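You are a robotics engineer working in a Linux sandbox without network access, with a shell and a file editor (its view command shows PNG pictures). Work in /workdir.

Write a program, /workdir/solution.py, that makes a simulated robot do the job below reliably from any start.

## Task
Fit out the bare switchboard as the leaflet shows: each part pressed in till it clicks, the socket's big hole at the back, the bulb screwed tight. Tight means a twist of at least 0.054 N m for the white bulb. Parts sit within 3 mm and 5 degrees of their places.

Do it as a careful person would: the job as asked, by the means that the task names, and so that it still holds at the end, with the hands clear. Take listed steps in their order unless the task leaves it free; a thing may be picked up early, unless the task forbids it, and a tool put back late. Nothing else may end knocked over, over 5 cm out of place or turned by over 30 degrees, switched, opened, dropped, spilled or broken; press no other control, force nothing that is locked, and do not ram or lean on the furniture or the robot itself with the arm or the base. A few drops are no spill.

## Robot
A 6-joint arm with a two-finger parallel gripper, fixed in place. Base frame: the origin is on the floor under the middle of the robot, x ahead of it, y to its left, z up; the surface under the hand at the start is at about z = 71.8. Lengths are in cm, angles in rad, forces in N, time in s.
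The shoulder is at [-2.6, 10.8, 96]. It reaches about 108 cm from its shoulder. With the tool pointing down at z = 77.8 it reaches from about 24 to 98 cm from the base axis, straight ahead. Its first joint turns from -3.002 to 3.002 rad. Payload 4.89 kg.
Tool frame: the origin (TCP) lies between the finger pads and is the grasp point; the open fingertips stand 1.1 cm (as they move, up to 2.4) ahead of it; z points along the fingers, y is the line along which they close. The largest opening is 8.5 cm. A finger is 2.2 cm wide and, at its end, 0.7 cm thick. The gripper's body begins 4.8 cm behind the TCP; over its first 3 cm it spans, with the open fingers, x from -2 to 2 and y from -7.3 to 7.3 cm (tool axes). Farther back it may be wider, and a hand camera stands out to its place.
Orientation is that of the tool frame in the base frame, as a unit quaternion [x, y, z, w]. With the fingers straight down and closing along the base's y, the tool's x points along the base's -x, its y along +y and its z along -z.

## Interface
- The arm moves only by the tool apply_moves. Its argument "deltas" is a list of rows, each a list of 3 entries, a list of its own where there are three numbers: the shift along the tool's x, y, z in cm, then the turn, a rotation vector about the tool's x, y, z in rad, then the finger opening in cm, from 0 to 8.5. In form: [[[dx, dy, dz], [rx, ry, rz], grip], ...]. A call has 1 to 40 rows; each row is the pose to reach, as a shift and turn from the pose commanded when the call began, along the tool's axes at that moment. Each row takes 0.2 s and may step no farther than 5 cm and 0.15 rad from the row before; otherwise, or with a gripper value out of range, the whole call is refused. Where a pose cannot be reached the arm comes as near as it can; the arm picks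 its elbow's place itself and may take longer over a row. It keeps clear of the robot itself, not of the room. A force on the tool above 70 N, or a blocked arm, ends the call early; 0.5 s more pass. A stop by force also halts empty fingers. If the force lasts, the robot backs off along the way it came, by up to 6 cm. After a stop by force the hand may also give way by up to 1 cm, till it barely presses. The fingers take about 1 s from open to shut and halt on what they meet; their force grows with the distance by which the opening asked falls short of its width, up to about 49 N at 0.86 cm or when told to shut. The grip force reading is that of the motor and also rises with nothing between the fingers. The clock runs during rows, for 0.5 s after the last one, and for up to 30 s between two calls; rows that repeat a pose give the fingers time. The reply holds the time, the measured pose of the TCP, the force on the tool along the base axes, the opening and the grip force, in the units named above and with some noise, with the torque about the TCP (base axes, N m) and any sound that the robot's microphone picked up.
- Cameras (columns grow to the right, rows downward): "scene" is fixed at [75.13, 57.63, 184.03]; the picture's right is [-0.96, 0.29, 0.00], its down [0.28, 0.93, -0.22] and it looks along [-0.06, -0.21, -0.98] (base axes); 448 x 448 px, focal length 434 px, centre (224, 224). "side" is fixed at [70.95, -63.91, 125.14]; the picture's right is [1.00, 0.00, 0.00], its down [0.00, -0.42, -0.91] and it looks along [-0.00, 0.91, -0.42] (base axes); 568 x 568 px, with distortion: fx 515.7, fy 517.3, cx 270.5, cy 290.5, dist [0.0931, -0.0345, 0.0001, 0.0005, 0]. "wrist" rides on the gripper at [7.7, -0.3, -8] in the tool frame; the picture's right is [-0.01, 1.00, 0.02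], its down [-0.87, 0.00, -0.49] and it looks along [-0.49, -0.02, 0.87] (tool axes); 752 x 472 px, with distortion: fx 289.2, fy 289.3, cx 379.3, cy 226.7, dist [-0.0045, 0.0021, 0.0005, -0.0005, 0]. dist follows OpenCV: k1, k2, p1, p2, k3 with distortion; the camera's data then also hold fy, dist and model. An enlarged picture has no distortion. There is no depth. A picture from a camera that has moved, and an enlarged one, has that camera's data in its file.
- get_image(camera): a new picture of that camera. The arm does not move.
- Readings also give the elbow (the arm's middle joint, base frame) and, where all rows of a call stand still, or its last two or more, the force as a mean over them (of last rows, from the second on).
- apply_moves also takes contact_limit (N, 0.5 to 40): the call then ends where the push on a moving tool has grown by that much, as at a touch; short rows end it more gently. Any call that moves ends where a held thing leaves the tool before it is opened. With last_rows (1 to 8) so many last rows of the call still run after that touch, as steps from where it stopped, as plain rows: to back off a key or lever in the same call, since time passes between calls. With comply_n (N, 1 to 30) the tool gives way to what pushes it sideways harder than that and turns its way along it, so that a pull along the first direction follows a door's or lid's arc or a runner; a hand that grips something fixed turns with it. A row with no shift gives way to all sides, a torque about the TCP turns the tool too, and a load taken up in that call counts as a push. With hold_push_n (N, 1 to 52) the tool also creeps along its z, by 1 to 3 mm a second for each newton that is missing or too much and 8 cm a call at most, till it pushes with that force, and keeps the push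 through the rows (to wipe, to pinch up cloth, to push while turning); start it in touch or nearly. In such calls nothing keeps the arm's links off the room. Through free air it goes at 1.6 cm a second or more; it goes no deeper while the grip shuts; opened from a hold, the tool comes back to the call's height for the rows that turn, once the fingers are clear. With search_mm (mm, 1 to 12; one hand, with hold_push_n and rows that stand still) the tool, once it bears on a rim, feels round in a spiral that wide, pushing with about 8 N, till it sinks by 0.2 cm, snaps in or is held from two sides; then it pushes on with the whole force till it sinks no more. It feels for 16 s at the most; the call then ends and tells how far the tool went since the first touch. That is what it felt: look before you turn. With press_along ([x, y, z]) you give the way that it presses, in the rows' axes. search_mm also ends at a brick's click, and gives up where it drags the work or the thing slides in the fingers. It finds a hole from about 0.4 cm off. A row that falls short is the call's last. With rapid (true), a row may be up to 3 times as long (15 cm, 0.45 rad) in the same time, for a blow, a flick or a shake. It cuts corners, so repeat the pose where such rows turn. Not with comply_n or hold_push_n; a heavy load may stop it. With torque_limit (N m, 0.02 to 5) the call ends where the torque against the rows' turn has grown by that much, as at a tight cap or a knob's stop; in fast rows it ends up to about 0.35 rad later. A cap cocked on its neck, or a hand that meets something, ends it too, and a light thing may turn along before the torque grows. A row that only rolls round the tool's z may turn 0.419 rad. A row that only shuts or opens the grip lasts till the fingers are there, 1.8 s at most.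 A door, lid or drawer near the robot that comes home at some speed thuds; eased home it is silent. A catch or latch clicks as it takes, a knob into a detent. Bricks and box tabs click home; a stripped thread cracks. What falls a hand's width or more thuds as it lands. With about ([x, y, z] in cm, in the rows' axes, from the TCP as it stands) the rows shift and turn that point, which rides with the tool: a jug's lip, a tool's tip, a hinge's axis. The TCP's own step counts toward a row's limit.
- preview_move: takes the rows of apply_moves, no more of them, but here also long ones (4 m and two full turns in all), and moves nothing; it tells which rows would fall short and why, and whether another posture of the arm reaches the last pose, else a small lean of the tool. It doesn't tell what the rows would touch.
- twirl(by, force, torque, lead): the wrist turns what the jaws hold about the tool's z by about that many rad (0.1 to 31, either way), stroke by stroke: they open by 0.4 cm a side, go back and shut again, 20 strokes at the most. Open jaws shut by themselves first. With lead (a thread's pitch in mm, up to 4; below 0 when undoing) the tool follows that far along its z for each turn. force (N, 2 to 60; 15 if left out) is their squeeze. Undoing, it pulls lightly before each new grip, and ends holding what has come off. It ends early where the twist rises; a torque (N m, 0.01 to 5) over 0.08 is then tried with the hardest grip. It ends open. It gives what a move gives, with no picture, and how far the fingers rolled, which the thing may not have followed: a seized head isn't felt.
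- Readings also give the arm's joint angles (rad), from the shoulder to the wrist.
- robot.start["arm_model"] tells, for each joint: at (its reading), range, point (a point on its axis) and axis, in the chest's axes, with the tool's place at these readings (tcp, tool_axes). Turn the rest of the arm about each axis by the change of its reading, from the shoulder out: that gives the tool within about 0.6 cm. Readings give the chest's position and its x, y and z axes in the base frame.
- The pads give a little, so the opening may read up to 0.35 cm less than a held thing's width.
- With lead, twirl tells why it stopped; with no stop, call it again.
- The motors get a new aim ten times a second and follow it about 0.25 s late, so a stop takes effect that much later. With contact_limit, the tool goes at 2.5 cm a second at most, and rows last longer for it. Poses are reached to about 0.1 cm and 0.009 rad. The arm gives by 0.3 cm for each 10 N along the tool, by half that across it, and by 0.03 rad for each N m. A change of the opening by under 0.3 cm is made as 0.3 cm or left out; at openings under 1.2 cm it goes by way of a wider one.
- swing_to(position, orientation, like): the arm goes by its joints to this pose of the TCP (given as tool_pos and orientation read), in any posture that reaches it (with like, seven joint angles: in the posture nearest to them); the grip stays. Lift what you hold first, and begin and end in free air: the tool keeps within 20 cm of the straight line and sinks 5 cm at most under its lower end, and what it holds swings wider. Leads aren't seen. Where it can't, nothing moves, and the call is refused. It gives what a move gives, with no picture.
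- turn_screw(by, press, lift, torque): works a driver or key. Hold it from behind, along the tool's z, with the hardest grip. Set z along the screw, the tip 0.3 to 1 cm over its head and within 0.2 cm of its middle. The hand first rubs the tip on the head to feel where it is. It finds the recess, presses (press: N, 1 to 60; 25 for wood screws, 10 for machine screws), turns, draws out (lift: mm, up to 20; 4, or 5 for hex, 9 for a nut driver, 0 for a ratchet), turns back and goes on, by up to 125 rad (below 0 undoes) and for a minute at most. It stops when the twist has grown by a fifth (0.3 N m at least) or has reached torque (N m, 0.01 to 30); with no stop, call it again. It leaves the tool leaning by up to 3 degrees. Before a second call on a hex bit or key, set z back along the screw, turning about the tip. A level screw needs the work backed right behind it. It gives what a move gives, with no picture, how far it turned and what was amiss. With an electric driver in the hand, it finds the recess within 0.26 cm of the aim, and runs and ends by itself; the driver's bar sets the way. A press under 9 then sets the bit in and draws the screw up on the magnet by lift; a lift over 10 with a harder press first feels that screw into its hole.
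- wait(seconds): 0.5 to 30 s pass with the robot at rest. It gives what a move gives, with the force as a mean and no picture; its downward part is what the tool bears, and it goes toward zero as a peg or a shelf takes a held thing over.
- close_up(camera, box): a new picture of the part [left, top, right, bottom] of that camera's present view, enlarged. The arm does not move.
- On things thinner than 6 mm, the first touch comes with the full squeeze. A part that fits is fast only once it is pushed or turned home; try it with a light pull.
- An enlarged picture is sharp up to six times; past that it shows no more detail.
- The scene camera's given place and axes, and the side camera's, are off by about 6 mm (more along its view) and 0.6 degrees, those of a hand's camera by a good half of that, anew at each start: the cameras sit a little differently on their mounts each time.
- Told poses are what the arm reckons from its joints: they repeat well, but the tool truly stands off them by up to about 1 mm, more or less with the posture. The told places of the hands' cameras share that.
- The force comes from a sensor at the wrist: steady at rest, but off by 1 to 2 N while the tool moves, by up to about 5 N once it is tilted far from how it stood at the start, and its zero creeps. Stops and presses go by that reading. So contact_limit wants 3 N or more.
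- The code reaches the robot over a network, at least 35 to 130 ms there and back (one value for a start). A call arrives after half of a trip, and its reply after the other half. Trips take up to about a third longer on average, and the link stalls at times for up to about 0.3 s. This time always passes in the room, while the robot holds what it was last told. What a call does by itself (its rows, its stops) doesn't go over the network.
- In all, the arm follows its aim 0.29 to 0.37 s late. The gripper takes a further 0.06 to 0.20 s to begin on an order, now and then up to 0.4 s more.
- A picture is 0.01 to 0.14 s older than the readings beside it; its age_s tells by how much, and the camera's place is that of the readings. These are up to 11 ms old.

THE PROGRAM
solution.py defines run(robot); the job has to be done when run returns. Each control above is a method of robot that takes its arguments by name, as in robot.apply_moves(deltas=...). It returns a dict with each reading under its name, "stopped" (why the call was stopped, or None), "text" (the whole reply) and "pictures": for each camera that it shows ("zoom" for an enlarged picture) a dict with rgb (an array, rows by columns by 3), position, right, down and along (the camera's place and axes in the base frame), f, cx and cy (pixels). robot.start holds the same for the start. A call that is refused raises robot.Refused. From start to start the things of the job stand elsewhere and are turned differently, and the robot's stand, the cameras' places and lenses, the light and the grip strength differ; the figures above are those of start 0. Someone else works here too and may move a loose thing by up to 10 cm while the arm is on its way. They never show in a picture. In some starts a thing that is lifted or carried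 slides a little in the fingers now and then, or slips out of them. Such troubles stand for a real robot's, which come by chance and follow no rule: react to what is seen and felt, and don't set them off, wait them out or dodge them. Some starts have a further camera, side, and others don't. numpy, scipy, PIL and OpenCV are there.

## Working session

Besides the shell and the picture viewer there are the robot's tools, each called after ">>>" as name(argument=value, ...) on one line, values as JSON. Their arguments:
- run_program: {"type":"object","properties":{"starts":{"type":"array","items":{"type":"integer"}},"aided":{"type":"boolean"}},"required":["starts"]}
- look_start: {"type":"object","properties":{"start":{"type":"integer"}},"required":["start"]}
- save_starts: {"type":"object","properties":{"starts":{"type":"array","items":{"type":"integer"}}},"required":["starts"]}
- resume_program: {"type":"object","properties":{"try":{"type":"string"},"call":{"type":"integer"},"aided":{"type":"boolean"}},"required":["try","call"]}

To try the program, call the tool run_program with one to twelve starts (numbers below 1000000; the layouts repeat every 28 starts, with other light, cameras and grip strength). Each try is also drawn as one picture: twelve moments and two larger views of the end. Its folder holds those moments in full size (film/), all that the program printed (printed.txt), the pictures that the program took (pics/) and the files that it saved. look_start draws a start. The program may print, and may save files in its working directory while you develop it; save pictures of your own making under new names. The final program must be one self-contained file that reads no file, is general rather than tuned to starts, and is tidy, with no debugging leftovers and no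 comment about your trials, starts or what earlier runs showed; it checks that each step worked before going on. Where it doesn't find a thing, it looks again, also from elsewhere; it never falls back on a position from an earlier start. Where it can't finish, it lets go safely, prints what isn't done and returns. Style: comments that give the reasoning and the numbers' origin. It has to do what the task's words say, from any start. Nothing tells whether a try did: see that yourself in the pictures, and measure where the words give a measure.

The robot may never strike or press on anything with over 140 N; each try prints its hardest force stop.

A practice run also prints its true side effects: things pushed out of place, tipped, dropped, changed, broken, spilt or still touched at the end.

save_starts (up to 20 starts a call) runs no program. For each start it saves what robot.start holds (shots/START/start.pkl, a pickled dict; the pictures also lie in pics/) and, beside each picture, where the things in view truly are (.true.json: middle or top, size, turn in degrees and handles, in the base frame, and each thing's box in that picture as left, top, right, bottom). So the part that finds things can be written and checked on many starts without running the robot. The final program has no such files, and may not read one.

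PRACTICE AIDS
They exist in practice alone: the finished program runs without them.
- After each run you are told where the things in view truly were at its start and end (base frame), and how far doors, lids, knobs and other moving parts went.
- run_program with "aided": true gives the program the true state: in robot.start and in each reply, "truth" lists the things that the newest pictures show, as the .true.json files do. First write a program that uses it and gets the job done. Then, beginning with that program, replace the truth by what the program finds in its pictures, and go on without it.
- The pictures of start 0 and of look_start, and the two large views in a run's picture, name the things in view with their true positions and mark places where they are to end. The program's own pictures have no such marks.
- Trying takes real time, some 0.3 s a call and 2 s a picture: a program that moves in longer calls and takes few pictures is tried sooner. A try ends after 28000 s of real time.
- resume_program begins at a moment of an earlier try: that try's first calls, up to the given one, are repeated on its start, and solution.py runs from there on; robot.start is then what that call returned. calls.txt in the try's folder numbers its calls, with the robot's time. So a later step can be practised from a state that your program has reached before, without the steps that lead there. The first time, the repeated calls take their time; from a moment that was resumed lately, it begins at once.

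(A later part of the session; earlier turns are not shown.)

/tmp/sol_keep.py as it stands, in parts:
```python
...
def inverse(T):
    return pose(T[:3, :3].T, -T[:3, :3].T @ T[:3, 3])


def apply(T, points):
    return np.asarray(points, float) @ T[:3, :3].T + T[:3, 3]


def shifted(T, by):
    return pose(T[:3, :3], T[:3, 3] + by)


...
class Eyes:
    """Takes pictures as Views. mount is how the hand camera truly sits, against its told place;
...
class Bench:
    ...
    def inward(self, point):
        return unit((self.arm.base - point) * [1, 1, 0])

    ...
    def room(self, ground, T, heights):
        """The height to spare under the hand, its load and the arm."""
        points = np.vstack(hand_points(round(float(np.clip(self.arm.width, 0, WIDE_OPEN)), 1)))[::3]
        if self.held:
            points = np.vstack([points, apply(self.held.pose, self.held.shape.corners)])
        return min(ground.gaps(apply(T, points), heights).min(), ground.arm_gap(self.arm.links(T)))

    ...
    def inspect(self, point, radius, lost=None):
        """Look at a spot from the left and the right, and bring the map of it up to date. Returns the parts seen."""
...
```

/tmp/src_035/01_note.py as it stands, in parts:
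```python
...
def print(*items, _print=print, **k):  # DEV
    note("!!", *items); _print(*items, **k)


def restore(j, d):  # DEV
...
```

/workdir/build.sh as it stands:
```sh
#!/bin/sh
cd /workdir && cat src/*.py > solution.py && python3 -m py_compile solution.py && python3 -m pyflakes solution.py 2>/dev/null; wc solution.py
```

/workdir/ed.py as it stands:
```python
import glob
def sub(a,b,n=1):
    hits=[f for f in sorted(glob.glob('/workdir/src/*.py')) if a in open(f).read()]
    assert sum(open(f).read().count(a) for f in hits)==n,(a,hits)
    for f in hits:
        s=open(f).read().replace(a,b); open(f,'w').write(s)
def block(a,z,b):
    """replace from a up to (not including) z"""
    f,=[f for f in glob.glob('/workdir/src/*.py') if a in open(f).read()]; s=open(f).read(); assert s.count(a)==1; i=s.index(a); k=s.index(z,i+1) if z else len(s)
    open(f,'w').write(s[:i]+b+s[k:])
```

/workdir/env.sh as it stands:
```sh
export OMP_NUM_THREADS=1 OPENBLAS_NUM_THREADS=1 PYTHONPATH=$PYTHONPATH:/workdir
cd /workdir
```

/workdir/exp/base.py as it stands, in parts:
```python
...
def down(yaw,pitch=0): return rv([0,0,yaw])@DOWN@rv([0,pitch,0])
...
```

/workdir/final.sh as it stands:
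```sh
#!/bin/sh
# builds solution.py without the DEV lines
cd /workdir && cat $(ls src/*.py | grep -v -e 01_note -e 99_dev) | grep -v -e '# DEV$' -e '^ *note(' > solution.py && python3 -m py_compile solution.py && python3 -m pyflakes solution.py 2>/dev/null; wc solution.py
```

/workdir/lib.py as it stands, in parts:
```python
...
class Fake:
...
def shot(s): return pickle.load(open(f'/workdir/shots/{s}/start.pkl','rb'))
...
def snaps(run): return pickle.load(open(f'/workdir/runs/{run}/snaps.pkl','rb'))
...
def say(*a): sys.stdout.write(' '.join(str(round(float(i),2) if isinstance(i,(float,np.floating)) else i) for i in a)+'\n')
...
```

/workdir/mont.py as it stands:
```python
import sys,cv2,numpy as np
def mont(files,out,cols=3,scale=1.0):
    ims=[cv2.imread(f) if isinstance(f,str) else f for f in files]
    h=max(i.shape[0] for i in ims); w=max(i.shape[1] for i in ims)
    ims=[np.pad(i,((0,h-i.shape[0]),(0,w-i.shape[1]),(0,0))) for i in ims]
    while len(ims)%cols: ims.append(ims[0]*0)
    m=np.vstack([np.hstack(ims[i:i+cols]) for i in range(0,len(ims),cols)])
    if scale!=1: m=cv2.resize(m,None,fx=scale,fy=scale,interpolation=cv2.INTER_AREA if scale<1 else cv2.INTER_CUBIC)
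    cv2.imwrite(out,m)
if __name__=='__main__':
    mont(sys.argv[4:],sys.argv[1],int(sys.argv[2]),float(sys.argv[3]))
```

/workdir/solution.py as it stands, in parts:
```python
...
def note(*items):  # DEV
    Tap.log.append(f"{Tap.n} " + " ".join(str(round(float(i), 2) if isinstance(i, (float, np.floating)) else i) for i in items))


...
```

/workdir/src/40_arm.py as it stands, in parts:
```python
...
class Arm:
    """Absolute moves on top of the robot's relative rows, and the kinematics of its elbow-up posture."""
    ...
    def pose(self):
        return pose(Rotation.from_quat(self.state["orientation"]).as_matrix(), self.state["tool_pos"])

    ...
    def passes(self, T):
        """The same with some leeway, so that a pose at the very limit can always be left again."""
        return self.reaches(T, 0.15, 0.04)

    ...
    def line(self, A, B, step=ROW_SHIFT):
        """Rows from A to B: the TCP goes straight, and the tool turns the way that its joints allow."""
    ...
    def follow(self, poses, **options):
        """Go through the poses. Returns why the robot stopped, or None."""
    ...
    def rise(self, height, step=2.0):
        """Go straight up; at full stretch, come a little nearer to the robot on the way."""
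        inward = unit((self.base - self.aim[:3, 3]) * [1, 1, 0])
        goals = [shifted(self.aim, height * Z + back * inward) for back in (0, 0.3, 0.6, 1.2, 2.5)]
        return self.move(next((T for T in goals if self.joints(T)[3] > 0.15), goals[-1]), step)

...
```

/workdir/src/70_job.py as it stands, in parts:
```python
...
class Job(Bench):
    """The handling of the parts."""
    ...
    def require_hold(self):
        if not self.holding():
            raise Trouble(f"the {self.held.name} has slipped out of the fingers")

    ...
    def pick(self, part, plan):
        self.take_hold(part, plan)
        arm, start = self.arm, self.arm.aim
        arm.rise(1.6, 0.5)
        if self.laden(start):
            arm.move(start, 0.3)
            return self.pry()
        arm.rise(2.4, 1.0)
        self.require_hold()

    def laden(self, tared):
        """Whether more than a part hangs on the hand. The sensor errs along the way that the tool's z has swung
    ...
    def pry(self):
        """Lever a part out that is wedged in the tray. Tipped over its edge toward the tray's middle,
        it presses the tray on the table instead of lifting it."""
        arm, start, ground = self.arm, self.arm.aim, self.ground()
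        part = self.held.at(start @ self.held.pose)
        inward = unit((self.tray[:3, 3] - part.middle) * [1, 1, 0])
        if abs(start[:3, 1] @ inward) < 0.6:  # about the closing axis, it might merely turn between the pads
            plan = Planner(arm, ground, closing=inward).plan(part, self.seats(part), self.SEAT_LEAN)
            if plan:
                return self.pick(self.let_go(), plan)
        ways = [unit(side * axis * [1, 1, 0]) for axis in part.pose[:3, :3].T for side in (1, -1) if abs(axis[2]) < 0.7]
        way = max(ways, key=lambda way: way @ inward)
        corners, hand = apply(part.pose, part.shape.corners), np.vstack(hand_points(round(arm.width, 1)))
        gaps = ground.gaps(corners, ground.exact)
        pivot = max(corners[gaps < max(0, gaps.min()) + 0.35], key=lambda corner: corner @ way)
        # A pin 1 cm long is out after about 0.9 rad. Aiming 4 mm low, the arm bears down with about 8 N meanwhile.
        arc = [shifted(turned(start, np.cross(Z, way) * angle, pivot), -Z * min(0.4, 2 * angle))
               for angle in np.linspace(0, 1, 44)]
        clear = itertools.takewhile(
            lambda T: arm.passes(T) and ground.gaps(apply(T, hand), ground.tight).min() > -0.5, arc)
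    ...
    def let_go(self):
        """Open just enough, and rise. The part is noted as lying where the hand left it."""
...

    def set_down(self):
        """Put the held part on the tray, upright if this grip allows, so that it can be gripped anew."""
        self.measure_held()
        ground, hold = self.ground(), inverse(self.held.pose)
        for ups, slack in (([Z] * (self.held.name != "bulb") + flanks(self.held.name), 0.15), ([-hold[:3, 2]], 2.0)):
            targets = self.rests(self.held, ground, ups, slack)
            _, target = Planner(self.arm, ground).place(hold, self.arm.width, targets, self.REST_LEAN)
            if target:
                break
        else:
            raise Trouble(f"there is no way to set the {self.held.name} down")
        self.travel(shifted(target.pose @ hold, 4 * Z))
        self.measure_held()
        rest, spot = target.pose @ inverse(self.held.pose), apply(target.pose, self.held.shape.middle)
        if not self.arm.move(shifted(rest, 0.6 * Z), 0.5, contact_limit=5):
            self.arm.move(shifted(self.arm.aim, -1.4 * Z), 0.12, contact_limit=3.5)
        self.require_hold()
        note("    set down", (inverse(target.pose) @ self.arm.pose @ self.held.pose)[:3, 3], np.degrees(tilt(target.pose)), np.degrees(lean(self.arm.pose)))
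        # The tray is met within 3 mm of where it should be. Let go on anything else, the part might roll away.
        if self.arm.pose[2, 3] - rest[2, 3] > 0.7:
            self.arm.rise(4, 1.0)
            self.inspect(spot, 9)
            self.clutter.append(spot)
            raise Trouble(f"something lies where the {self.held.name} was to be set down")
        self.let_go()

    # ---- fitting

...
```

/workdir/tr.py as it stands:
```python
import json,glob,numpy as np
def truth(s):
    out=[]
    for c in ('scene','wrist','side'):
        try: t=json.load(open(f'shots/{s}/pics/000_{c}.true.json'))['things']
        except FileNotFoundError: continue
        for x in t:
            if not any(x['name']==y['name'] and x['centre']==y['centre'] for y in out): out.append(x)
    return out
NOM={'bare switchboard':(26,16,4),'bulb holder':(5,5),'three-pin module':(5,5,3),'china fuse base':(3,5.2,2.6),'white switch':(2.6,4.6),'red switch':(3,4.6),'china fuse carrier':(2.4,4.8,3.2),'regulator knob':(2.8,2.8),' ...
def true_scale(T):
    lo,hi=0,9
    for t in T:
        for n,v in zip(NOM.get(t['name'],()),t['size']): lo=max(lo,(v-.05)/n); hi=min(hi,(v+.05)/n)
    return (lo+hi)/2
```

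```bash
cd /workdir && grep -n -A22 "== fuse carrier" runs/041_start424/log.txt | cut -c1-190; ls runs/041_start424; cat lib.py; cat resume.py; cat showc.py
```

```text
190:382 == fuse carrier 613.0 83.11
191-386     seen [('fuse carrier', 0.9, 110)] 2
192-386     plan False 4.62 [62.08 48.  ] 4.51 5.71
193-388     last look 0.9 [-0.04 -0.08  0.  ]
194-391     grip 4.51 4.48 16.4 [-0.25  0.17 -0.15]
195-392     weight -1.33
196-393     stop: stopped in row 3: the held thing left the tool; the commanded pose is now the measured one
197-393     heard: crash 639.8
198-393 !! Trying again: the fuse carrier has slipped out of the fingers.
199-397     board 0.92 [0.02 0.01 0.01]
200-397 !! Looking for the fuse carrier.
201-399     board 0.91 [-0.01 -0.    0.01]
202-403     seen [] 2
203-407     seen [] 3
204-411     seen [('adaptor', 0.99, 0), ('bulb', 0.95, 0)] 3
205-415     seen [('fuse carrier', 0.76, 67)] 3
206-419     seen [] 4
207-419 !! Looking for the fuse carrier.
208-421     board 0.91 [ 0.   -0.    0.04]
209-423 tray 0.91 [51.78 53.48 72.6 ] -0.7
210-425 tray 0.9 [51.79 53.5  72.58] -0.7
211-429     seen [('adaptor', 0.99, 0), ('bulb', 0.95, 0), ('knob', 0.72, 0)] 4
212-433     seen [] 5
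calls.txt
film
film.png
log.txt
pics
printed.txt
snaps.pkl
solution.py
import glob,pickle,sys,time,json
for _f in sorted(glob.glob('/workdir/src/*.py')): exec(compile(open(_f).read(),_f,'exec'))
from mont import mont
from tr import truth,true_scale
np.set_printoptions(precision=2,suppress=True,linewidth=200)
cv2.setNumThreads(1)
TN={'three-pin module':'socket','china fuse base':'fuse base','fan regulator':'regulator','china fuse carrier':'fuse carrier','regulator knob':'knob','blue adaptor':'adaptor','white bulb':'bulb'}
def draw(sh,T,v,im=None,col=(0,255,0)):
    im=v.rgb[...,::-1].copy() if im is None else im
    idx,_=sh.edges_seen(apply(inverse(T),v.eye)); d=sh.tangent[idx]*sh.length[idx,None]*.3
    for a,b in zip(v.project(apply(T,sh.point[idx]-d)),v.project(apply(T,sh.point[idx]+d))): cv2.line(im,tuple((a*16).astype(int)),tuple((b*16).astype(int)),col,1,cv2.LINE_AA,4)
    return im
class Fake:
    def __init__(s,start): s.start=start
def shot(s): return pickle.load(open(f'/workdir/shots/{s}/start.pkl','rb'))
def load(run):
    d=pickle.load(open(glob.glob(f'/workdir/runs/{run}')[-1]+'/data.pkl','rb'))
    for p in d['pics']: p['rgb']=cv2.imdecode(p['rgb'],1)
    return d
def hview(d,i):
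    p=d['pics'][i]; v=View(p,d['mount']); tool=v.told@inverse(d['bracket'])
    for lo,hi in hand_boxes(np.clip(p['grip'],0,8.5))[:12]: v.cover(apply(tool,grid(*zip(lo-.08,hi+.08))))
    return v
def shade(v): return (v.rgb[...,::-1]*(.55+.45*v.free[...,None])+(1-v.free[...,None])*[60,0,0]).astype('u1').copy()
def rpic(run,n):
    f=glob.glob(f'/workdir/runs/{run}/pics/{n:03d}_*.png')[-1]; p=json.load(open(f[:-3]+'json')); p['rgb']=cv2.imread(f)[...,::-1]; return p
def callpics(run):
    """call number -> picture number"""
    d=glob.glob(f'/workdir/runs/{run}')[-1]
    cs=[(int(l.split()[0]),float(l.split()[1])) for l in open(d+'/calls.txt') if 'close_up' in l or 'get_image' in l]
    ps=sorted(int(f.split('/')[-1].split('_')[0]) for f in glob.glob(d+'/pics/*.png')); ps=[p for p in ps if p]
    return [(c,t,p) for (c,t),p in zip(cs,ps)]
import re
def rig(run):
    d=glob.glob(f'/workdir/runs/{run}')[-1]; s=shot(int(run.split('start')[1])); a=Arm(Fake(s)); br=inverse(a.pose)@camera_pose(s['pictures']['wrist'])
    L=open(d+'/printed.txt').read(); x=np.array(re.findall(r'calibration \[(.*?)\]',L)[-1].split(),float); t=float(re.search(r'touch (\S+)',L).group(1))
    return br,shifted(pose(turn(x[4:7]),x[7:10]),-t*br[2,:3])
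def snaps(run): return pickle.load(open(f'/workdir/runs/{run}/snaps.pkl','rb'))
def jobat(run,call):
    d=snaps(run)[call]; j=Job.__new__(Job); j.arm=Arm(Fake(shot(0))); j.eyes=Eyes.__new__(Eyes); j.eyes.bracket=d['bracket']; j.eyes.arm=j.arm; restore(j,d); j.arm.state=dict(j.arm.state,grip_width=d['width']); return j
def viewat(run,call):
    return jobat(run,call).eyes.from_hand(rpic(run,[p for c,t,p in callpics(run) if c==call][0]))
def say(*a): sys.stdout.write(' '.join(str(round(float(i),2) if isinstance(i,(float,np.floating)) else i) for i in a)+'\n')
def reinspect(run,calls,radius=11,lost=None):
    """replay an inspect; returns job, views, found"""
    j=jobat(run,calls[0]); vs=[viewat(run,c) for c in calls]; it=iter(vs); j.look=lambda *a,**k:next(it)
    return j,vs,j.inspect(vs[0].on_level(vs[0].size/2,j.table+2),radius,lost)
def crop(im,v,p,r=4):
    c=v.project(p); h=r*v.density(p); M=np.array([[200/h,0,200-c[0]*200/h],[0,200/h,200-c[1]*200/h]]); return cv2.warpAffine(im,M,(400,400),flags=cv2.INTER_CUBIC)
"""resume.py run call: builds solution.py with the job's state after that call"""
import sys,pickle,base64,os
os.system('./build.sh'); d=pickle.load(open(f'runs/{sys.argv[1]}/snaps.pkl','rb'))[int(sys.argv[2])+1]; d.pop('reply'); d.pop('call')
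s=open('solution.py').read().replace('RESUME = None','RESUME = %r'%base64.b64encode(pickle.dumps(d))); open('solution.py','w').write(s)
"""showc.py cols scale run:call,call ... """
from lib import *
ims=[]
for a in sys.argv[3:]:
    run,cs=a.split(':'); m={c:p for c,t,p in callpics(run)}
    for c in cs.split(','):
        im=rpic(run,m[int(c)])['rgb'][...,::-1].copy(); cv2.putText(im,f'{run} c{c}',(5,30),0,1,(0,255,255),2); ims.append(im)
mont(ims,'v/a.png',int(sys.argv[1]),float(sys.argv[2]))
```

```bash
cd /workdir && . ./env.sh && python3 showc.py 3 0.6 041_start424:384,386,388 && sed -n 385,396p runs/041_start424/calls.txt | cut -c1-160
```

```text
385 617.9 s apply_moves
386 618.0 s close_up
387 631.4 s apply_moves
388 631.5 s close_up
389 632.8 s apply_moves
390 635.1 s apply_moves
391 637.0 s apply_moves
392 638.5 s apply_moves
393 639.8 s apply_moves
394 640.9 s apply_moves
395 642.9 s apply_moves
396 646.3 s apply_moves
```

View /workdir/v/a.png

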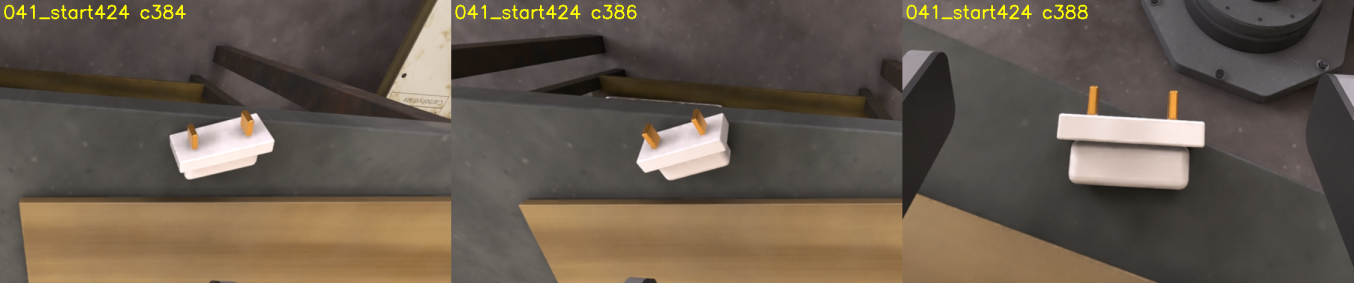

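```bash
cd /workdir && . ./env.sh && grep -n "TRAY" src/20_parts.py | cut -c1-200; cat tr.py; cat > exp/z11.py <<'E'
exec(open('lib.py').read())
import os
# where do picks happen relative to the tray?
for r in sorted(glob.glob('runs/041*')+glob.glob('runs/03[378]*')):
    run=os.path.basename(r); L=open(r+'/log.txt').read().splitlines(); S=snaps(run); snaps_=snaps
    for l in L:
        if '  weight ' in l:
            c=int(l.split()[0]); d=S[c]; j=Job.__new__(Job); j.arm=Arm(Fake(shot(0))); j.eyes=Eyes.__new__(Eyes); j.eyes.bracket=d['bracket']; j.eyes.arm=j.arm; restore(j,d)
            p=apply(inverse(j.tray),j.picked[-1])/j.scale
            if abs(p[0])>15 or p[1]<-9 or p[1]>11: say(run,int(run.split('start')[1])%28,c,j.held.name if j.held else None,p, j.tray[:3,1]@-j.inward(j.tray[:3,3]))
E
python3 exp/z11.py
```

```text
115:TRAY_TOP = 0.85
116:TRAY_SOLIDS = [("wood", box(31, 22, 0, TRAY_TOP)), ("wood", box(22, 7, TRAY_TOP, 1.75, 3.7, 7))]
118:TRAY_OUTLINES = [oblong(31, 22, 0), oblong(22, 7, 0, 3.7, 7)]
import json,glob,numpy as np
def truth(s):
    out=[]
    for c in ('scene','wrist','side'):
        try: t=json.load(open(f'shots/{s}/pics/000_{c}.true.json'))['things']
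        except FileNotFoundError: continue
        for x in t:
            if not any(x['name']==y['name'] and x['centre']==y['centre'] for y in out): out.append(x)
    return out
NOM={'bare switchboard':(26,16,4),'bulb holder':(5,5),'three-pin module':(5,5,3),'china fuse base':(3,5.2,2.6),'white switch':(2.6,4.6),'red switch':(3,4.6),'china fuse carrier':(2.4,4.8,3.2),'regulator knob':(2.8,2.8),'fittings board':(31,22)}
def true_scale(T):
    lo,hi=0,9
    for t in T:
        for n,v in zip(NOM.get(t['name'],()),t['size']): lo=max(lo,(v-.05)/n); hi=min(hi,(v+.05)/n)
    return (lo+hi)/2
033_start392 0 50 bulb holder [10.47 14.31  1.85] 0.93
033_start392 0 78 socket [10.47 14.31  1.85] 0.93
033_start392 0 110 fuse base [10.47 14.31  1.85] 0.93
033_start392 0 139 pilot lamp [10.47 14.31  1.85] 0.93
033_start392 0 158 pilot lamp [10.47 14.31  1.85] 0.93
033_start392 0 200 white switch [10.47 14.31  1.85] 0.93
033_start392 0 242 white switch [10.47 14.31  1.85] 0.93
033_start392 0 286 regulator [10.47 14.31  1.85] 0.93
033_start392 0 326 red switch [10.47 14.31  1.85] 0.93
033_start392 0 366 fuse carrier [10.47 14.31  1.85] 0.93
033_start392 0 395 knob [10.47 14.31  1.85] 0.93
033_start392 0 425 adaptor [10.47 14.31  1.85] 0.93
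033_start392 0 456 bulb [10.47 14.31  1.85] 0.93
033_start403 11 50 bulb holder [ 0.88 15.47  1.92] 0.93
033_start403 11 80 socket [ 0.88 15.47  1.92] 0.93
033_start403 11 111 fuse base [ 0.88 15.47  1.92] 0.93
033_start403 11 140 pilot lamp [ 0.88 15.47  1.92] 0.93
033_start403 11 159 pilot lamp [ 0.88 15.47  1.92] 0.93
033_start403 11 199 white switch [ 0.88 15.47  1.92] 0.93
033_start403 11 239 white switch [ 0.88 15.47  1.92] 0.93
033_start403 11 282 regulator [ 0.88 15.47  1.92] 0.93
033_start403 11 313 red switch [ 0.88 15.47  1.92] 0.93
033_start403 11 355 fuse carrier [ 0.88 15.47  1.92] 0.93
033_start403 11 375 fuse carrier [ 0.88 15.47  1.92] 0.93
033_start403 11 394 fuse carrier [ 0.88 15.47  1.92] 0.93
033_start403 11 424 knob [ 0.88 15.47  1.92] 0.93
033_start403 11 454 adaptor [ 0.88 15.47  1.92] 0.93
033_start403 11 485 bulb [ 0.88 15.47  1.92] 0.93
033_start409 17 66 bulb holder [17.69 21.61  1.82] 0.99
033_start409 17 101 socket [17.69 21.61  1.82] 0.99
033_start409 17 130 fuse base [17.69 21.61  1.82] 0.99
033_start409 17 170 white switch [17.69 21.61  1.82] 0.99
033_start409 17 189 pilot lamp [17.69 21.61  1.82] 0.99
033_start409 17 208 pilot lamp [17.69 21.61  1.82] 0.99
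033_start409 17 249 white switch [17.69 21.61  1.82] 0.99
033_start409 17 289 white switch [17.69 21.61  1.82] 0.99
033_start409 17 331 regulator [17.69 21.61  1.82] 0.99
033_start409 17 374 red switch [17.69 21.61  1.82] 0.99
033_start409 17 414 fuse carrier [17.69 21.61  1.82] 0.99
033_start409 17 444 knob [17.69 21.61  1.82] 0.99
033_start409 17 473 adaptor [17.69 21.61  1.82] 0.99
033_start409 17 507 bulb [17.69 21.61  1.82] 0.99
033_start419 27 58 bulb holder [ 9.97 13.57  2.21] 0.87
033_start419 27 90 socket [ 9.97 13.57  2.21] 0.87
033_start419 27 121 fuse base [ 9.97 13.57  2.21] 0.87
033_start419 27 149 pilot lamp [ 9.97 13.57  2.21] 0.87
033_start419 27 169 pilot lamp [ 9.97 13.57  2.21] 0.87
033_start419 27 212 white switch [ 9.97 13.57  2.21] 0.87
033_start419 27 254 white switch [ 9.97 13.57  2.21] 0.87
033_start419 27 295 regulator [ 9.97 13.57  2.21] 0.87
033_start419 27 338 red switch [ 9.97 13.57  2.21] 0.87
033_start419 27 382 fuse carrier [ 9.97 13.57  2.21] 0.87
033_start419 27 410 knob [ 9.97 13.57  2.21] 0.87
033_start419 27 440 adaptor [ 9.97 13.57  2.21] 0.87
033_start419 27 471 bulb [ 9.97 13.57  2.21] 0.87
037_start448 0 51 bulb holder [10.45 14.25  1.9 ] 0.93
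037_start448 0 81 socket [10.45 14.25  1.9 ] 0.93
037_start448 0 115 fuse base [10.45 14.25  1.9 ] 0.93
037_start448 0 145 pilot lamp [10.45 14.25  1.9 ] 0.93
037_start448 0 164 pilot lamp [10.45 14.25  1.9 ] 0.93
037_start448 0 206 white switch [10.45 14.25  1.9 ] 0.93
037_start448 0 249 white switch [10.45 14.25  1.9 ] 0.93
037_start448 0 291 regulator [10.45 14.25  1.9 ] 0.93
037_start448 0 333 red switch [10.45 14.25  1.9 ] 0.93
037_start448 0 378 fuse carrier [10.45 14.25  1.9 ] 0.93
037_start448 0 408 knob [10.45 14.25  1.9 ] 0.93
037_start448 0 438 adaptor [10.45 14.25  1.9 ] 0.93
037_start448 0 470 bulb [10.45 14.25  1.9 ] 0.93
038_start459 11 62 bulb holder [ 0.88 15.46  1.89] 0.93
038_start459 11 93 socket [ 0.88 15.46  1.89] 0.93
038_start459 11 123 fuse base [ 0.88 15.46  1.89] 0.93
038_start459 11 152 pilot lamp [ 0.88 15.46  1.89] 0.93
038_start459 11 171 pilot lamp [ 0.88 15.46  1.89] 0.93
038_start459 11 212 white switch [ 0.88 15.46  1.89] 0.93
038_start459 11 252 white switch [ 0.88 15.46  1.89] 0.93
038_start459 11 292 regulator [ 0.88 15.46  1.89] 0.93
038_start459 11 333 red switch [ 0.88 15.46  1.89] 0.93
038_start459 11 377 fuse carrier [ 0.88 15.46  1.89] 0.93
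038_start459 11 397 fuse carrier [ 0.88 15.46  1.89] 0.93
038_start459 11 417 fuse carrier [ 0.88 15.46  1.89] 0.93
038_start459 11 446 knob [ 0.88 15.46  1.89] 0.93
038_start459 11 469 knob [ 0.88 15.46  1.89] 0.93
038_start459 11 489 knob [ 0.88 15.46  1.89] 0.93
038_start459 11 519 adaptor [ 0.88 15.46  1.89] 0.93
038_start459 11 552 bulb [ 0.88 15.46  1.89] 0.93
038_start465 17 67 bulb holder [17.83 21.33  1.88] 1.0
038_start465 17 98 socket [17.83 21.33  1.88] 1.0
038_start465 17 128 fuse base [17.83 21.33  1.88] 1.0
038_start465 17 170 white switch [17.83 21.33  1.88] 1.0
038_start465 17 189 pilot lamp [17.83 21.33  1.88] 1.0
038_start465 17 208 pilot lamp [17.83 21.33  1.88] 1.0
038_start465 17 251 white switch [17.83 21.33  1.88] 1.0
038_start465 17 293 white switch [17.83 21.33  1.88] 1.0
038_start465 17 336 regulator [17.83 21.33  1.88] 1.0
038_start465 17 376 red switch [17.83 21.33  1.88] 1.0
038_start465 17 421 fuse carrier [17.83 21.33  1.88] 1.0
038_start465 17 451 knob [17.83 21.33  1.88] 1.0
038_start465 17 482 adaptor [17.83 21.33  1.88] 1.0
038_start465 17 516 bulb [17.83 21.33  1.88] 1.0
041_start363 27 59 bulb holder [ 9.89 13.54  2.26] 0.87
041_start363 27 90 socket [ 9.89 13.54  2.26] 0.87
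041_start363 27 121 fuse base [ 9.89 13.54  2.26] 0.87
041_start363 27 150 pilot lamp [ 9.89 13.54  2.26] 0.87
041_start363 27 170 pilot lamp [ 9.89 13.54  2.26] 0.87
041_start363 27 213 white switch [ 9.89 13.54  2.26] 0.87
041_start363 27 253 white switch [ 9.89 13.54  2.26] 0.87
041_start363 27 294 regulator [ 9.89 13.54  2.26] 0.87
041_start363 27 315 regulator [ 9.89 13.54  2.26] 0.87
041_start363 27 357 red switch [ 9.89 13.54  2.26] 0.87
041_start363 27 399 fuse carrier [ 9.89 13.54  2.26] 0.87
041_start363 27 438 knob [ 9.89 13.54  2.26] 0.87
041_start363 27 488 adaptor [ 9.89 13.54  2.26] 0.87
041_start363 27 520 bulb [ 9.89 13.54  2.26] 0.87
041_start424 4 49 bulb holder [  3.91 -14.85   1.18] 1.0
041_start424 4 82 socket [  3.91 -14.85   1.18] 1.0
041_start424 4 115 fuse base [  3.91 -14.85   1.18] 1.0
041_start424 4 143 pilot lamp [  3.91 -14.85   1.18] 1.0
041_start424 4 164 pilot lamp [  3.91 -14.85   1.18] 1.0
041_start424 4 183 pilot lamp [  3.91 -14.85   1.18] 1.0
041_start424 4 225 white switch [  3.91 -14.85   1.18] 1.0
041_start424 4 270 white switch [  3.91 -14.85   1.18] 1.0
041_start424 4 311 regulator [  3.91 -14.85   1.18] 1.0
041_start424 4 351 red switch [  3.91 -14.85   1.18] 1.0
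041_start424 4 392 fuse carrier [  3.91 -14.85   1.18] 1.0
041_start474 26 71 bulb holder [ 6.56 14.33  1.91] 0.92
041_start474 26 102 socket [ 6.56 14.33  1.91] 0.92
041_start474 26 121 socket [ 6.56 14.33  1.91] 0.92
041_start474 26 152 fuse base [ 6.56 14.33  1.91] 0.92
041_start474 26 182 pilot lamp [ 6.56 14.33  1.91] 0.92
041_start474 26 202 pilot lamp [ 6.56 14.33  1.91] 0.92
041_start474 26 245 white switch [ 6.56 14.33  1.91] 0.92
041_start474 26 287 white switch [ 6.56 14.33  1.91] 0.92
041_start474 26 332 regulator [ 6.56 14.33  1.91] 0.92
041_start474 26 375 red switch [ 6.56 14.33  1.91] 0.92
041_start474 26 417 fuse carrier [ 6.56 14.33  1.91] 0.92
041_start474 26 437 fuse carrier [ 6.56 14.33  1.91] 0.92
041_start474 26 467 knob [ 6.56 14.33  1.91] 0.92
041_start474 26 498 adaptor [ 6.56 14.33  1.91] 0.92
041_start474 26 534 bulb [ 6.56 14.33  1.91] 0.92
041_start481 5 78 bulb holder [ 0.22 14.2   1.86] 1.0
041_start481 5 109 socket [ 0.22 14.2   1.86] 1.0
041_start481 5 139 fuse base [ 0.22 14.2   1.86] 1.0
041_start481 5 169 pilot lamp [ 0.22 14.2   1.86] 1.0
041_start481 5 200 white switch [ 0.22 14.2   1.86] 1.0
041_start481 5 241 white switch [ 0.22 14.2   1.86] 1.0
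041_start481 5 284 regulator [ 0.22 14.2   1.86] 1.0
041_start481 5 315 red switch [ 0.22 14.2   1.86] 1.0
041_start481 5 357 fuse carrier [ 0.22 14.2   1.86] 1.0
041_start481 5 386 knob [ 0.22 14.2   1.86] 1.0
041_start481 5 437 adaptor [ 0.22 14.2   1.86] 1.0
041_start481 5 471 bulb [ 0.22 14.2   1.86] 1.0
041_start486 10 58 bulb holder [ 2.09 15.71  1.94] 1.0
041_start486 10 90 socket [ 2.09 15.71  1.94] 1.0
041_start486 10 120 fuse base [ 2.09 15.71  1.94] 1.0
041_start486 10 150 pilot lamp [ 2.09 15.71  1.94] 1.0
041_start486 10 169 pilot lamp [ 2.09 15.71  1.94] 1.0
041_start486 10 188 pilot lamp [ 2.09 15.71  1.94] 1.0
041_start486 10 231 white switch [ 2.09 15.71  1.94] 1.0
041_start486 10 272 white switch [ 2.09 15.71  1.94] 1.0
041_start486 10 312 regulator [ 2.09 15.71  1.94] 1.0
041_start486 10 353 red switch [ 2.09 15.71  1.94] 1.0
041_start486 10 394 fuse carrier [ 2.09 15.71  1.94] 1.0
041_start486 10 413 fuse carrier [ 2.09 15.71  1.94] 1.0
041_start486 10 448 knob [ 2.09 15.71  1.94] 1.0
041_start486 10 478 adaptor [ 2.09 15.71  1.94] 1.0
041_start486 10 497 adaptor [ 2.09 15.71  1.94] 1.0
041_start486 10 534 bulb [ 2.09 15.71  1.94] 1.0
041_start487 11 62 bulb holder [ 0.88 15.51  1.87] 0.93
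041_start487 11 91 socket [ 0.88 15.51  1.87] 0.93
041_start487 11 123 fuse base [ 0.88 15.51  1.87] 0.93
041_start487 11 151 pilot lamp [ 0.88 15.51  1.87] 0.93
041_start487 11 170 pilot lamp [ 0.88 15.51  1.87] 0.93
041_start487 11 211 white switch [ 0.88 15.51  1.87] 0.93
041_start487 11 253 white switch [ 0.88 15.51  1.87] 0.93
041_start487 11 294 regulator [ 0.88 15.51  1.87] 0.93
041_start487 11 334 red switch [ 0.88 15.51  1.87] 0.93
041_start487 11 376 fuse carrier [ 0.88 15.51  1.87] 0.93
041_start487 11 395 fuse carrier [ 0.88 15.51  1.87] 0.93
041_start487 11 416 fuse carrier [ 0.88 15.51  1.87] 0.93
041_start487 11 444 knob [ 0.88 15.51  1.87] 0.93
041_start487 11 473 adaptor [ 0.88 15.51  1.87] 0.93
041_start487 11 503 bulb [ 0.88 15.51  1.87] 0.93
```

```bash
cd /workdir && . ./env.sh && python3 - <<'E'
from ed import *
sub("""        arm.rise(2.4, 1.0)
        self.require_hold()

""","""        if not self.lift_inboard(part):
            arm.rise(2.4, 1.0)
        self.require_hold()

    def lift_inboard(self, part):
        \"\"\"The counter ends close in front of the tray, so what has lain there is at once brought over the tray.
        False if there is no need or no room for that.\"\"\"
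        if apply(inverse(self.tray), part.middle)[1] > -10 * self.scale:  # the tray is 22 cm deep
            return False
        arm, ground = self.arm, self.ground()
        rows = arm.line(arm.aim, shifted(arm.aim, 2.4 * Z + 5 * self.tray[:3, 1]), 1.5)
        clear = all(arm.passes(T) and self.room(ground, T, ground.tight) > 0.3 for T in rows)
        return clear and not arm.follow(rows)

""")
sub("    def set_down(self):","    def set_down(self, wary=True):")
block("        # The tray is met within 3 mm of where it should be.","        self.let_go()\n\n    # ---- fitting","""        # The tray is met within 3 mm of where it should be. Let go on anything else, the part might roll away.
        # If a second spot is met as early, the part has merely slid down in the fingers.
        if wary and self.arm.pose[2, 3] - rest[2, 3] > 0.7:
            print(f"Something lies where the {self.held.name} was to be set down.")
            self.arm.rise(4, 1.0)
            self.inspect(spot, 9)
            self.clutter.append(spot)
            return self.set_down(wary=False)
""")
E
./build.sh; python3 lint.py; cat src/99_dev.py; grep -n "set down\|== pilot\|  plan " runs/041_start473/log.txt | head -8; sed -n 134,152p runs/039_start473/calls.txt; sed -n 134,152p runs/041_start473/calls.txt | tr '\n' ';'
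```

```text
  2413  16281 130557 solution.py
unused ['_', '__getattr__', 'dev']


def run(robot, _run=run, _init=Job.__init__):  # DEV
    def init(j, r):
        _init(j, r); Tap.job = j
        if RESUME:
            restore(j, pickle.loads(base64.b64decode(RESUME))); j.look_round = j.survey = lambda: None
            if ONE_STEP:
                def one(f=j.fit_next): f(); raise Trouble("dev stop")
                j.fit_next = one
    Job.__init__ = init
    try:
        _run(Tap(robot))
    except Exception:
        note(traceback.format_exc()); raise
    finally:
        note("end", time.process_time())
        open("log.txt", "w").write("\n".join(Tap.log) + "\n"); pickle.dump(Tap.snaps, open("snaps.pkl", "wb"))
13:44     plan True 0.02 [0.16 0.  ] 3.18 4.38
32:72     plan True 0.53 [0.2 0. ] 5.12 6.32
49:103     plan True 0.36 [0.06 0.  ] 3.07 4.27
63:128 == pilot lamp 234.3 43.46
65:132     plan False 5.48 [11.64 12.  ] 2.97 4.17
71:145     set down [-0.08 -0.02 -0.01] 90.0 12.24
74:152     plan False 4.08 [35.54 54.  ] 2.15 3.35
80:165     set down [ 0.02  0.02 -0.01] 0.0 54.2
134 256.6 s apply_moves
135 259.2 s apply_moves
136 261.6 s apply_moves
137 263.2 s apply_moves
138 264.6 s apply_moves
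139 264.7 s close_up
140 270.2 s apply_moves
141 272.6 s apply_moves
142 272.7 s close_up
143 274.4 s apply_moves
144 275.7 s apply_moves
145 277.1 s apply_moves
146 278.3 s apply_moves
147 281.8 s apply_moves
148 281.9 s close_up
149 283.9 s apply_moves
150 284.0 s close_up
151 289.7 s apply_moves
152 289.9 s close_up
134 253.4 s close_up;135 254.8 s apply_moves;136 257.6 s apply_moves;137 259.2 s apply_moves;138 260.9 s apply_moves;139 262.3 s apply_moves;140 262.4 s close_up;141 267.9 s apply_moves;142 270.1 s apply_moves;143 270.2 s close_up;144 272.5 s apply_moves;145 275.0 s apply_moves;146 276.4 s apply_moves;147 277.8 s apply_moves;148 279.0 s apply_moves;149 282.5 s apply_moves;150 282.6 s close_up;151 284.5 s apply_moves;152 284.6 s close_up;
```

```bash
cd /workdir && . ./env.sh && cat src/01_note.py | head -20 | cut -c1-160; python3 resume.py 041_start473 139; grep -n "^ONE_STEP" solution.py
```

```text
import time, pickle, traceback, base64  # DEV
np.set_printoptions(precision=2, suppress=True, linewidth=200)  # DEV
RESUME = None  # DEV
ONE_STEP = True  # DEV


class Tap:  # DEV
    n, job, snaps, log = 0, None, {}, []

    def __init__(s, r): s.r = r; s.start = r.start; s.Refused = r.Refused

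    def __getattr__(s, name):
        def f(**k):
            Tap.n += 1
            o = getattr(s.r, name)(**k)
            j = Tap.job
            if o.get("stopped") and "changed by as much" not in o["stopped"] and name != "twirl": note("    stop:", o["stopped"][:110])
            if j:
                P = lambda p: p and (p.name, p.pose.copy())
                Tap.snaps[Tap.n] = dict({a: b for a, b in j.__dict__.items() if a not in ("arm", "eyes") and not callable(b)}, clutter=list(j.clutter), loose=[P
  2413  16281 130557 solution.py
95:ONE_STEP = True  # DEV
```

>>> resume_program(try="039_start473", call=138)

```text
start 473: the program ran to its end; ended at 405 s after 83 calls; force stops 0; side effects: none; picture: runs/042_start473/film.png
truly, at the start (base frame, cm): bare switchboard middle [73.6, 44.1, 73.1], turned -37.0 degrees; bulb holder middle [39.0, 60.7, 74.0], turned -39.0 degrees; three-pin module middle [38.7, 76.2, 73.4], turned 162.0 degrees; china fuse base middle [44.0, 55.2, 73.2], turned -67.0 degrees; pilot lamp middle [47.6, 40.9, 72.1], turned -128.0 degrees; white switch middle [29.3, 56.9, 73.4], turned -128.0 degrees; white switch middle [42.9, 47.5, 73.4], turned 174.0 degrees; fan regulator middle [31.5, 64.6, 73.6], turned -118.0 degrees; red switch middle [50.1, 53.8, 73.4], turned 133.0 degrees; china fuse carrier middle [48.8, 63.2, 73.5], turned 140.0 degrees; regulator knob middle [52.3, 49.3, 72.9], turned -83.0 degrees; blue adaptor middle [42.6, 68.6, 73.7], turned -40.0 degrees; white bulb middle [54.7, 58.3, 75.6], turned 45.0 degrees
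truly, at the end (base frame, cm): bare switchboard middle [73.6, 44.1, 73.1], turned -37.0 degrees; bulb holder middle [68.7, 52.1, 75.9], turned -59.0 degrees; three-pin module middle [82.6, 41.7, 75.3], turned -37.0 degrees; china fuse base middle [74.0, 48.2, 75.1], turned -37.0 degrees; pilot lamp middle [77.8, 45.3, 75.2], turned -50.0 degrees; white switch middle [29.3, 56.9, 73.4], turned -128.0 degrees; white switch middle [40.8, 57.0, 73.4], turned 175.0 degrees; fan regulator middle [31.5, 64.6, 73.6], turned -118.0 degrees; red switch middle [50.1, 53.8, 73.4], turned 133.0 degrees; china fuse carrier middle [48.8, 63.2, 73.5], turned 140.0 degrees; regulator knob middle [52.3, 49.3, 72.9], turned -83.0 degrees; blue adaptor middle [42.6, 68.6, 73.7], turned -40.0 degrees; white bulb middle [54.7, 58.3, 75.6], turned 45.0 degrees
truly, parts that move: power key slides from 0 (shut) to 2 (open) mm: -0 at the start, -0 to -0 on the way, -0 at the end; matchbox tray slides from 0 (shut) to 39 (open) mm: 0 at the start, 0 to 0 on the way, 0 at the end; plus key slides from 0 (shut) to 2 (open) mm: -0 at the start, -0 to -0 on the way, -0 at the end
Something lies where the pilot lamp was to be set down.
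Giving up: dev stop.
Not done: the white switch is not fitted; the white switch is not fitted; the regulator is not fitted; the red switch is not fitted; the fuse carrier is not fitted; the knob is not fitted; the adaptor is not fitted; the bulb is not fitted.
```

```bash
cd /workdir && . ./env.sh && cut -c1-150 runs/042_start473/log.txt | head -30; python3 resume.py 041_start424 382
```

```text
1 == pilot lamp 264.6 0.71
2     held 0.19 1.57 [ 0.52 -0.02  0.57] [ 0.  -0.  -0.1]
3     held 0.86 0.86 [-0. -0. -0.] [ 0.  -0.  -0.1]
6     held 0.68 0.93 [ 0.39  0.01 -0.62] [0. 0. 0.]
7     set down [ 1.91 -0.09 -0.09] 90.0 12.13
7 !! Something lies where the pilot lamp was to be set down.
12     seen [('red switch', 0.96, 0), ('regulator', 0.95, 0), ('white switch', 0.93, 0)] 0
13     held 0.96 0.96 [-0.02  0.01 -0.01] [ 0.  -0.  -0.1]
15     held 0.97 0.97 [-0.01  0.   -0.  ] [ 0.   0.  -0.1]
17     set down [-0.05 -0.06  0.04] 90.0 11.76
17     eased [0.04 0.5  1.27]
24     seen [('pilot lamp', 0.93, 90)] 1
24     plan False 4.23 [29.75 60.  ] 2.15 3.35
26     last look 0.96 [ 0.01 -0.03 -0.  ]
29     grip 2.15 2.11 15.8 [-0.49 -0.31  0.65]
30     weight -0.86
32     held 0.93 0.93 [ 0.01 -0.02  0.01] [-0. -0. -0.]
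35     held 0.96 0.96 [ 0. -0.  0.] [ 0. -0.  0.]
37     set down [ 0.02 -0.05  0.06] 0.0 60.04
37     eased [-0.4  0.1  0.5]
44     seen [('red switch', 0.95, 0), ('knob', 0.88, 0), ('pilot lamp', 0.96, 0)] 1
44     plan True 0.76 [0. 0.] 2.15 3.35
46     last look 0.97 [-0.03 -0.02  0.  ]
49     grip 2.15 2.11 16.2 [-0.12  0.07  0.76]
50     weight -0.15
52     held 1.05 1.05 [-0.   -0.02 -0.  ] [ 0. -0. -0.]
54     held 0.99 0.99 [-0. -0. -0.] [ 0. -0.  0.]
55     board 0.98 [-0.02  0.01  0.  ]
58     touch 1.31 [-0.    0.02] 0.07
59     light push 0.7
  2413  16281 130557 solution.py
```

>>> resume_program(try="041_start424", call=382)

```text
start 424: the program ran to its end; ended at 743 s after 75 calls; force stops 0; side effects: none; picture: runs/043_start424/film.png
truly, at the start (base frame, cm): bare switchboard middle [79.2, 37.3, 74.5], turned -62.0 degrees; bulb holder middle [41.9, 58.0, 75.3], turned 62.0 degrees; three-pin module middle [49.4, 71.9, 74.1], turned -38.0 degrees; china fuse base middle [55.6, 41.9, 74.6], turned -167.0 degrees; pilot lamp middle [59.0, 62.1, 73.9], turned 20.0 degrees; white switch middle [34.9, 54.3, 74.8], turned -15.0 degrees; white switch middle [52.6, 49.0, 74.8], turned -142.0 degrees; fan regulator middle [49.5, 55.9, 75.0], turned -83.0 degrees; red switch middle [60.4, 44.6, 74.8], turned 66.0 degrees; china fuse carrier middle [45.6, 40.4, 73.8], turned -115.0 degrees; regulator knob middle [41.7, 68.2, 73.5], turned 140.0 degrees; blue adaptor middle [53.2, 61.0, 75.1], turned -40.0 degrees; white bulb middle [64.2, 51.5, 76.8], turned 126.0 degrees; fittings board middle [51.7, 53.4, 73.5], turned -40.0 degrees
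truly, at the end (base frame, cm): bare switchboard middle [79.2, 37.3, 74.5], turned -62.0 degrees; bulb holder middle [78.2, 45.8, 77.0], turned 14.0 degrees; three-pin module middle [85.8, 31.8, 76.5], turned -62.0 degrees; china fuse base middle [81.2, 40.5, 76.3], turned 118.0 degrees; pilot lamp middle [83.2, 36.7, 76.5], turned -60.0 degrees; white switch middle [73.6, 39.8, 76.5], turned -62.0 degrees; white switch middle [71.5, 43.7, 76.5], turned -62.0 degrees; fan regulator middle [76.6, 34.3, 76.7], turned -152.0 degrees; red switch middle [79.7, 28.5, 76.5], turned -62.0 degrees; china fuse carrier middle [81.2, 40.5, 78.1], turned -62.0 degrees; regulator knob middle [41.7, 68.2, 73.5], turned 140.0 degrees; blue adaptor middle [53.2, 61.0, 75.1], turned -40.0 degrees; white bulb middle [64.2, 51.5, 76.8], turned 126.0 degrees; fittings board middle [51.7, 53.4, 73.5], turned -40.0 degrees
truly, parts that move: power key slides from 0 (shut) to 2 (open) mm: -0 at the start, -0 to -0 on the way, -0 at the end; matchbox tray slides from 0 (shut) to 34 (open) mm: 0 at the start, 0 to 0 on the way, 0 at the end; plus key slides from 0 (shut) to 2 (open) mm: -0 at the start, -0 to -0 on the way, -0 at the end
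Trying again: the fuse carrier has slipped out of the fingers.
Looking for the fuse carrier.
Giving up: dev stop.
Not done: the knob is not fitted; the adaptor is not fitted; the bulb is not fitted.
```

```bash
cd /workdir && . ./env.sh && cut -c1-150 runs/043_start424/log.txt | head -24; python3 - <<'E'
exec(open('lib.py').read())
S=snaps('043_start424')
for c in range(8,14): say(c,S[c]['call'] if isinstance(S[c]['call'],str) else str(S[c]['call'])[:60], S[c]['reply'].get('tool_pos'))
E
./final.sh; python3 lint.py; python3 arity.py | grep -v "np\."; awk 'length>120' solution.py; grep -n "DEV\|note(" solution.py; cp solution.py sol_final4.py
```

```text
1 == fuse carrier 613.1 0.9
5     seen [('fuse carrier', 0.88, 109)] 2
5     plan False 4.57 [61.11 48.  ] 4.51 5.71
7     last look 0.89 [-0.01 -0.    0.  ]
10     grip 4.51 4.52 16.8 [-0.06  0.18  0.01]
11     weight -0.88
12     stop: stopped in row 4: the held thing left the tool; the commanded pose is now the measured one
13 !! Trying again: the fuse carrier has slipped out of the fingers.
17     board 0.91 [0.01 0.03 0.01]
17 !! Looking for the fuse carrier.
19     board 0.91 [-0.01  0.01  0.04]
23     seen [('fuse carrier', 0.89, 108)] 2
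27     seen [('fuse carrier', 0.89, 108)] 2
27     plan False 5.29 [60.46 48.  ] 4.51 5.71
29     last look 0.92 [-0.02 -0.05  0.  ]
32     grip 4.51 4.48 16.1 [-0.07  0.05  1.54]
33     weight -0.92
35     held 0.92 0.92 [0.03 0.01 0.01] [-0.  -0.   0.2]
37     held 0.86 0.86 [-0.  0. -0.] [-0. -0.  0.]
39     set down [-0.01  0.03 -0.04] 0.0 47.81
39     eased [-0.49 -0.33  0.63]
46     seen [('fuse carrier', 0.8, 0)] 2
46     plan True 0.66 [0. 0.] 1.32 2.52
48     last look 0.96 [0.01 0.01 0.  ]
8 ('apply_moves', {'deltas': [[[-0.0184, 0.0082, 0.0155], [0.0 [46.19, 41.85, 79.23]
9 ('apply_moves', {'deltas': [[[-0.4371, -0.0051, 0.2415], [-5 [46.2, 41.86, 75.29]
10 ('apply_moves', {'deltas': [[[0.0, 0.0, 0.0], [0.0, 0.0, 0.0 [46.2, 41.86, 75.31]
11 ('apply_moves', {'deltas': [[[0.3504, 0.0033, -0.1929], [-0. [46.21, 41.82, 76.94]
12 ('apply_moves', {'deltas': [[[-0.0547, -0.3151, -1.3492], [0 [49.47, 45.65, 79.38]
13 ('apply_moves', {'deltas': [[[0.7, 0.0075, -0.3872], [-0.0,  [49.46, 45.63, 81.8]
  2323  15802 125836 solution.py
unused ['_', 'run']
unknown attrs ['Refused', '_replace', 'close_up', 'cost', 'equations', 'frame', 'get_image', 'grasp', 'max_bound', 'min_bound', 'neighbors', 'points', 'simplices', 'slack', 'start', 'volume', 'x']
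```

```bash
cd /workdir && cmp solution.py sol_final4.py && echo same && grep -c "DEV\|note(\|open(" solution.py; ls runs | sed 's/.*start//' | sort -n | uniq | tail -12 | tr '\n' ' '
```

```text
same
0
477 478 479 480 481 483 484 485 486 487 488 489 - 042 resume: set_down(wary) branch works
```

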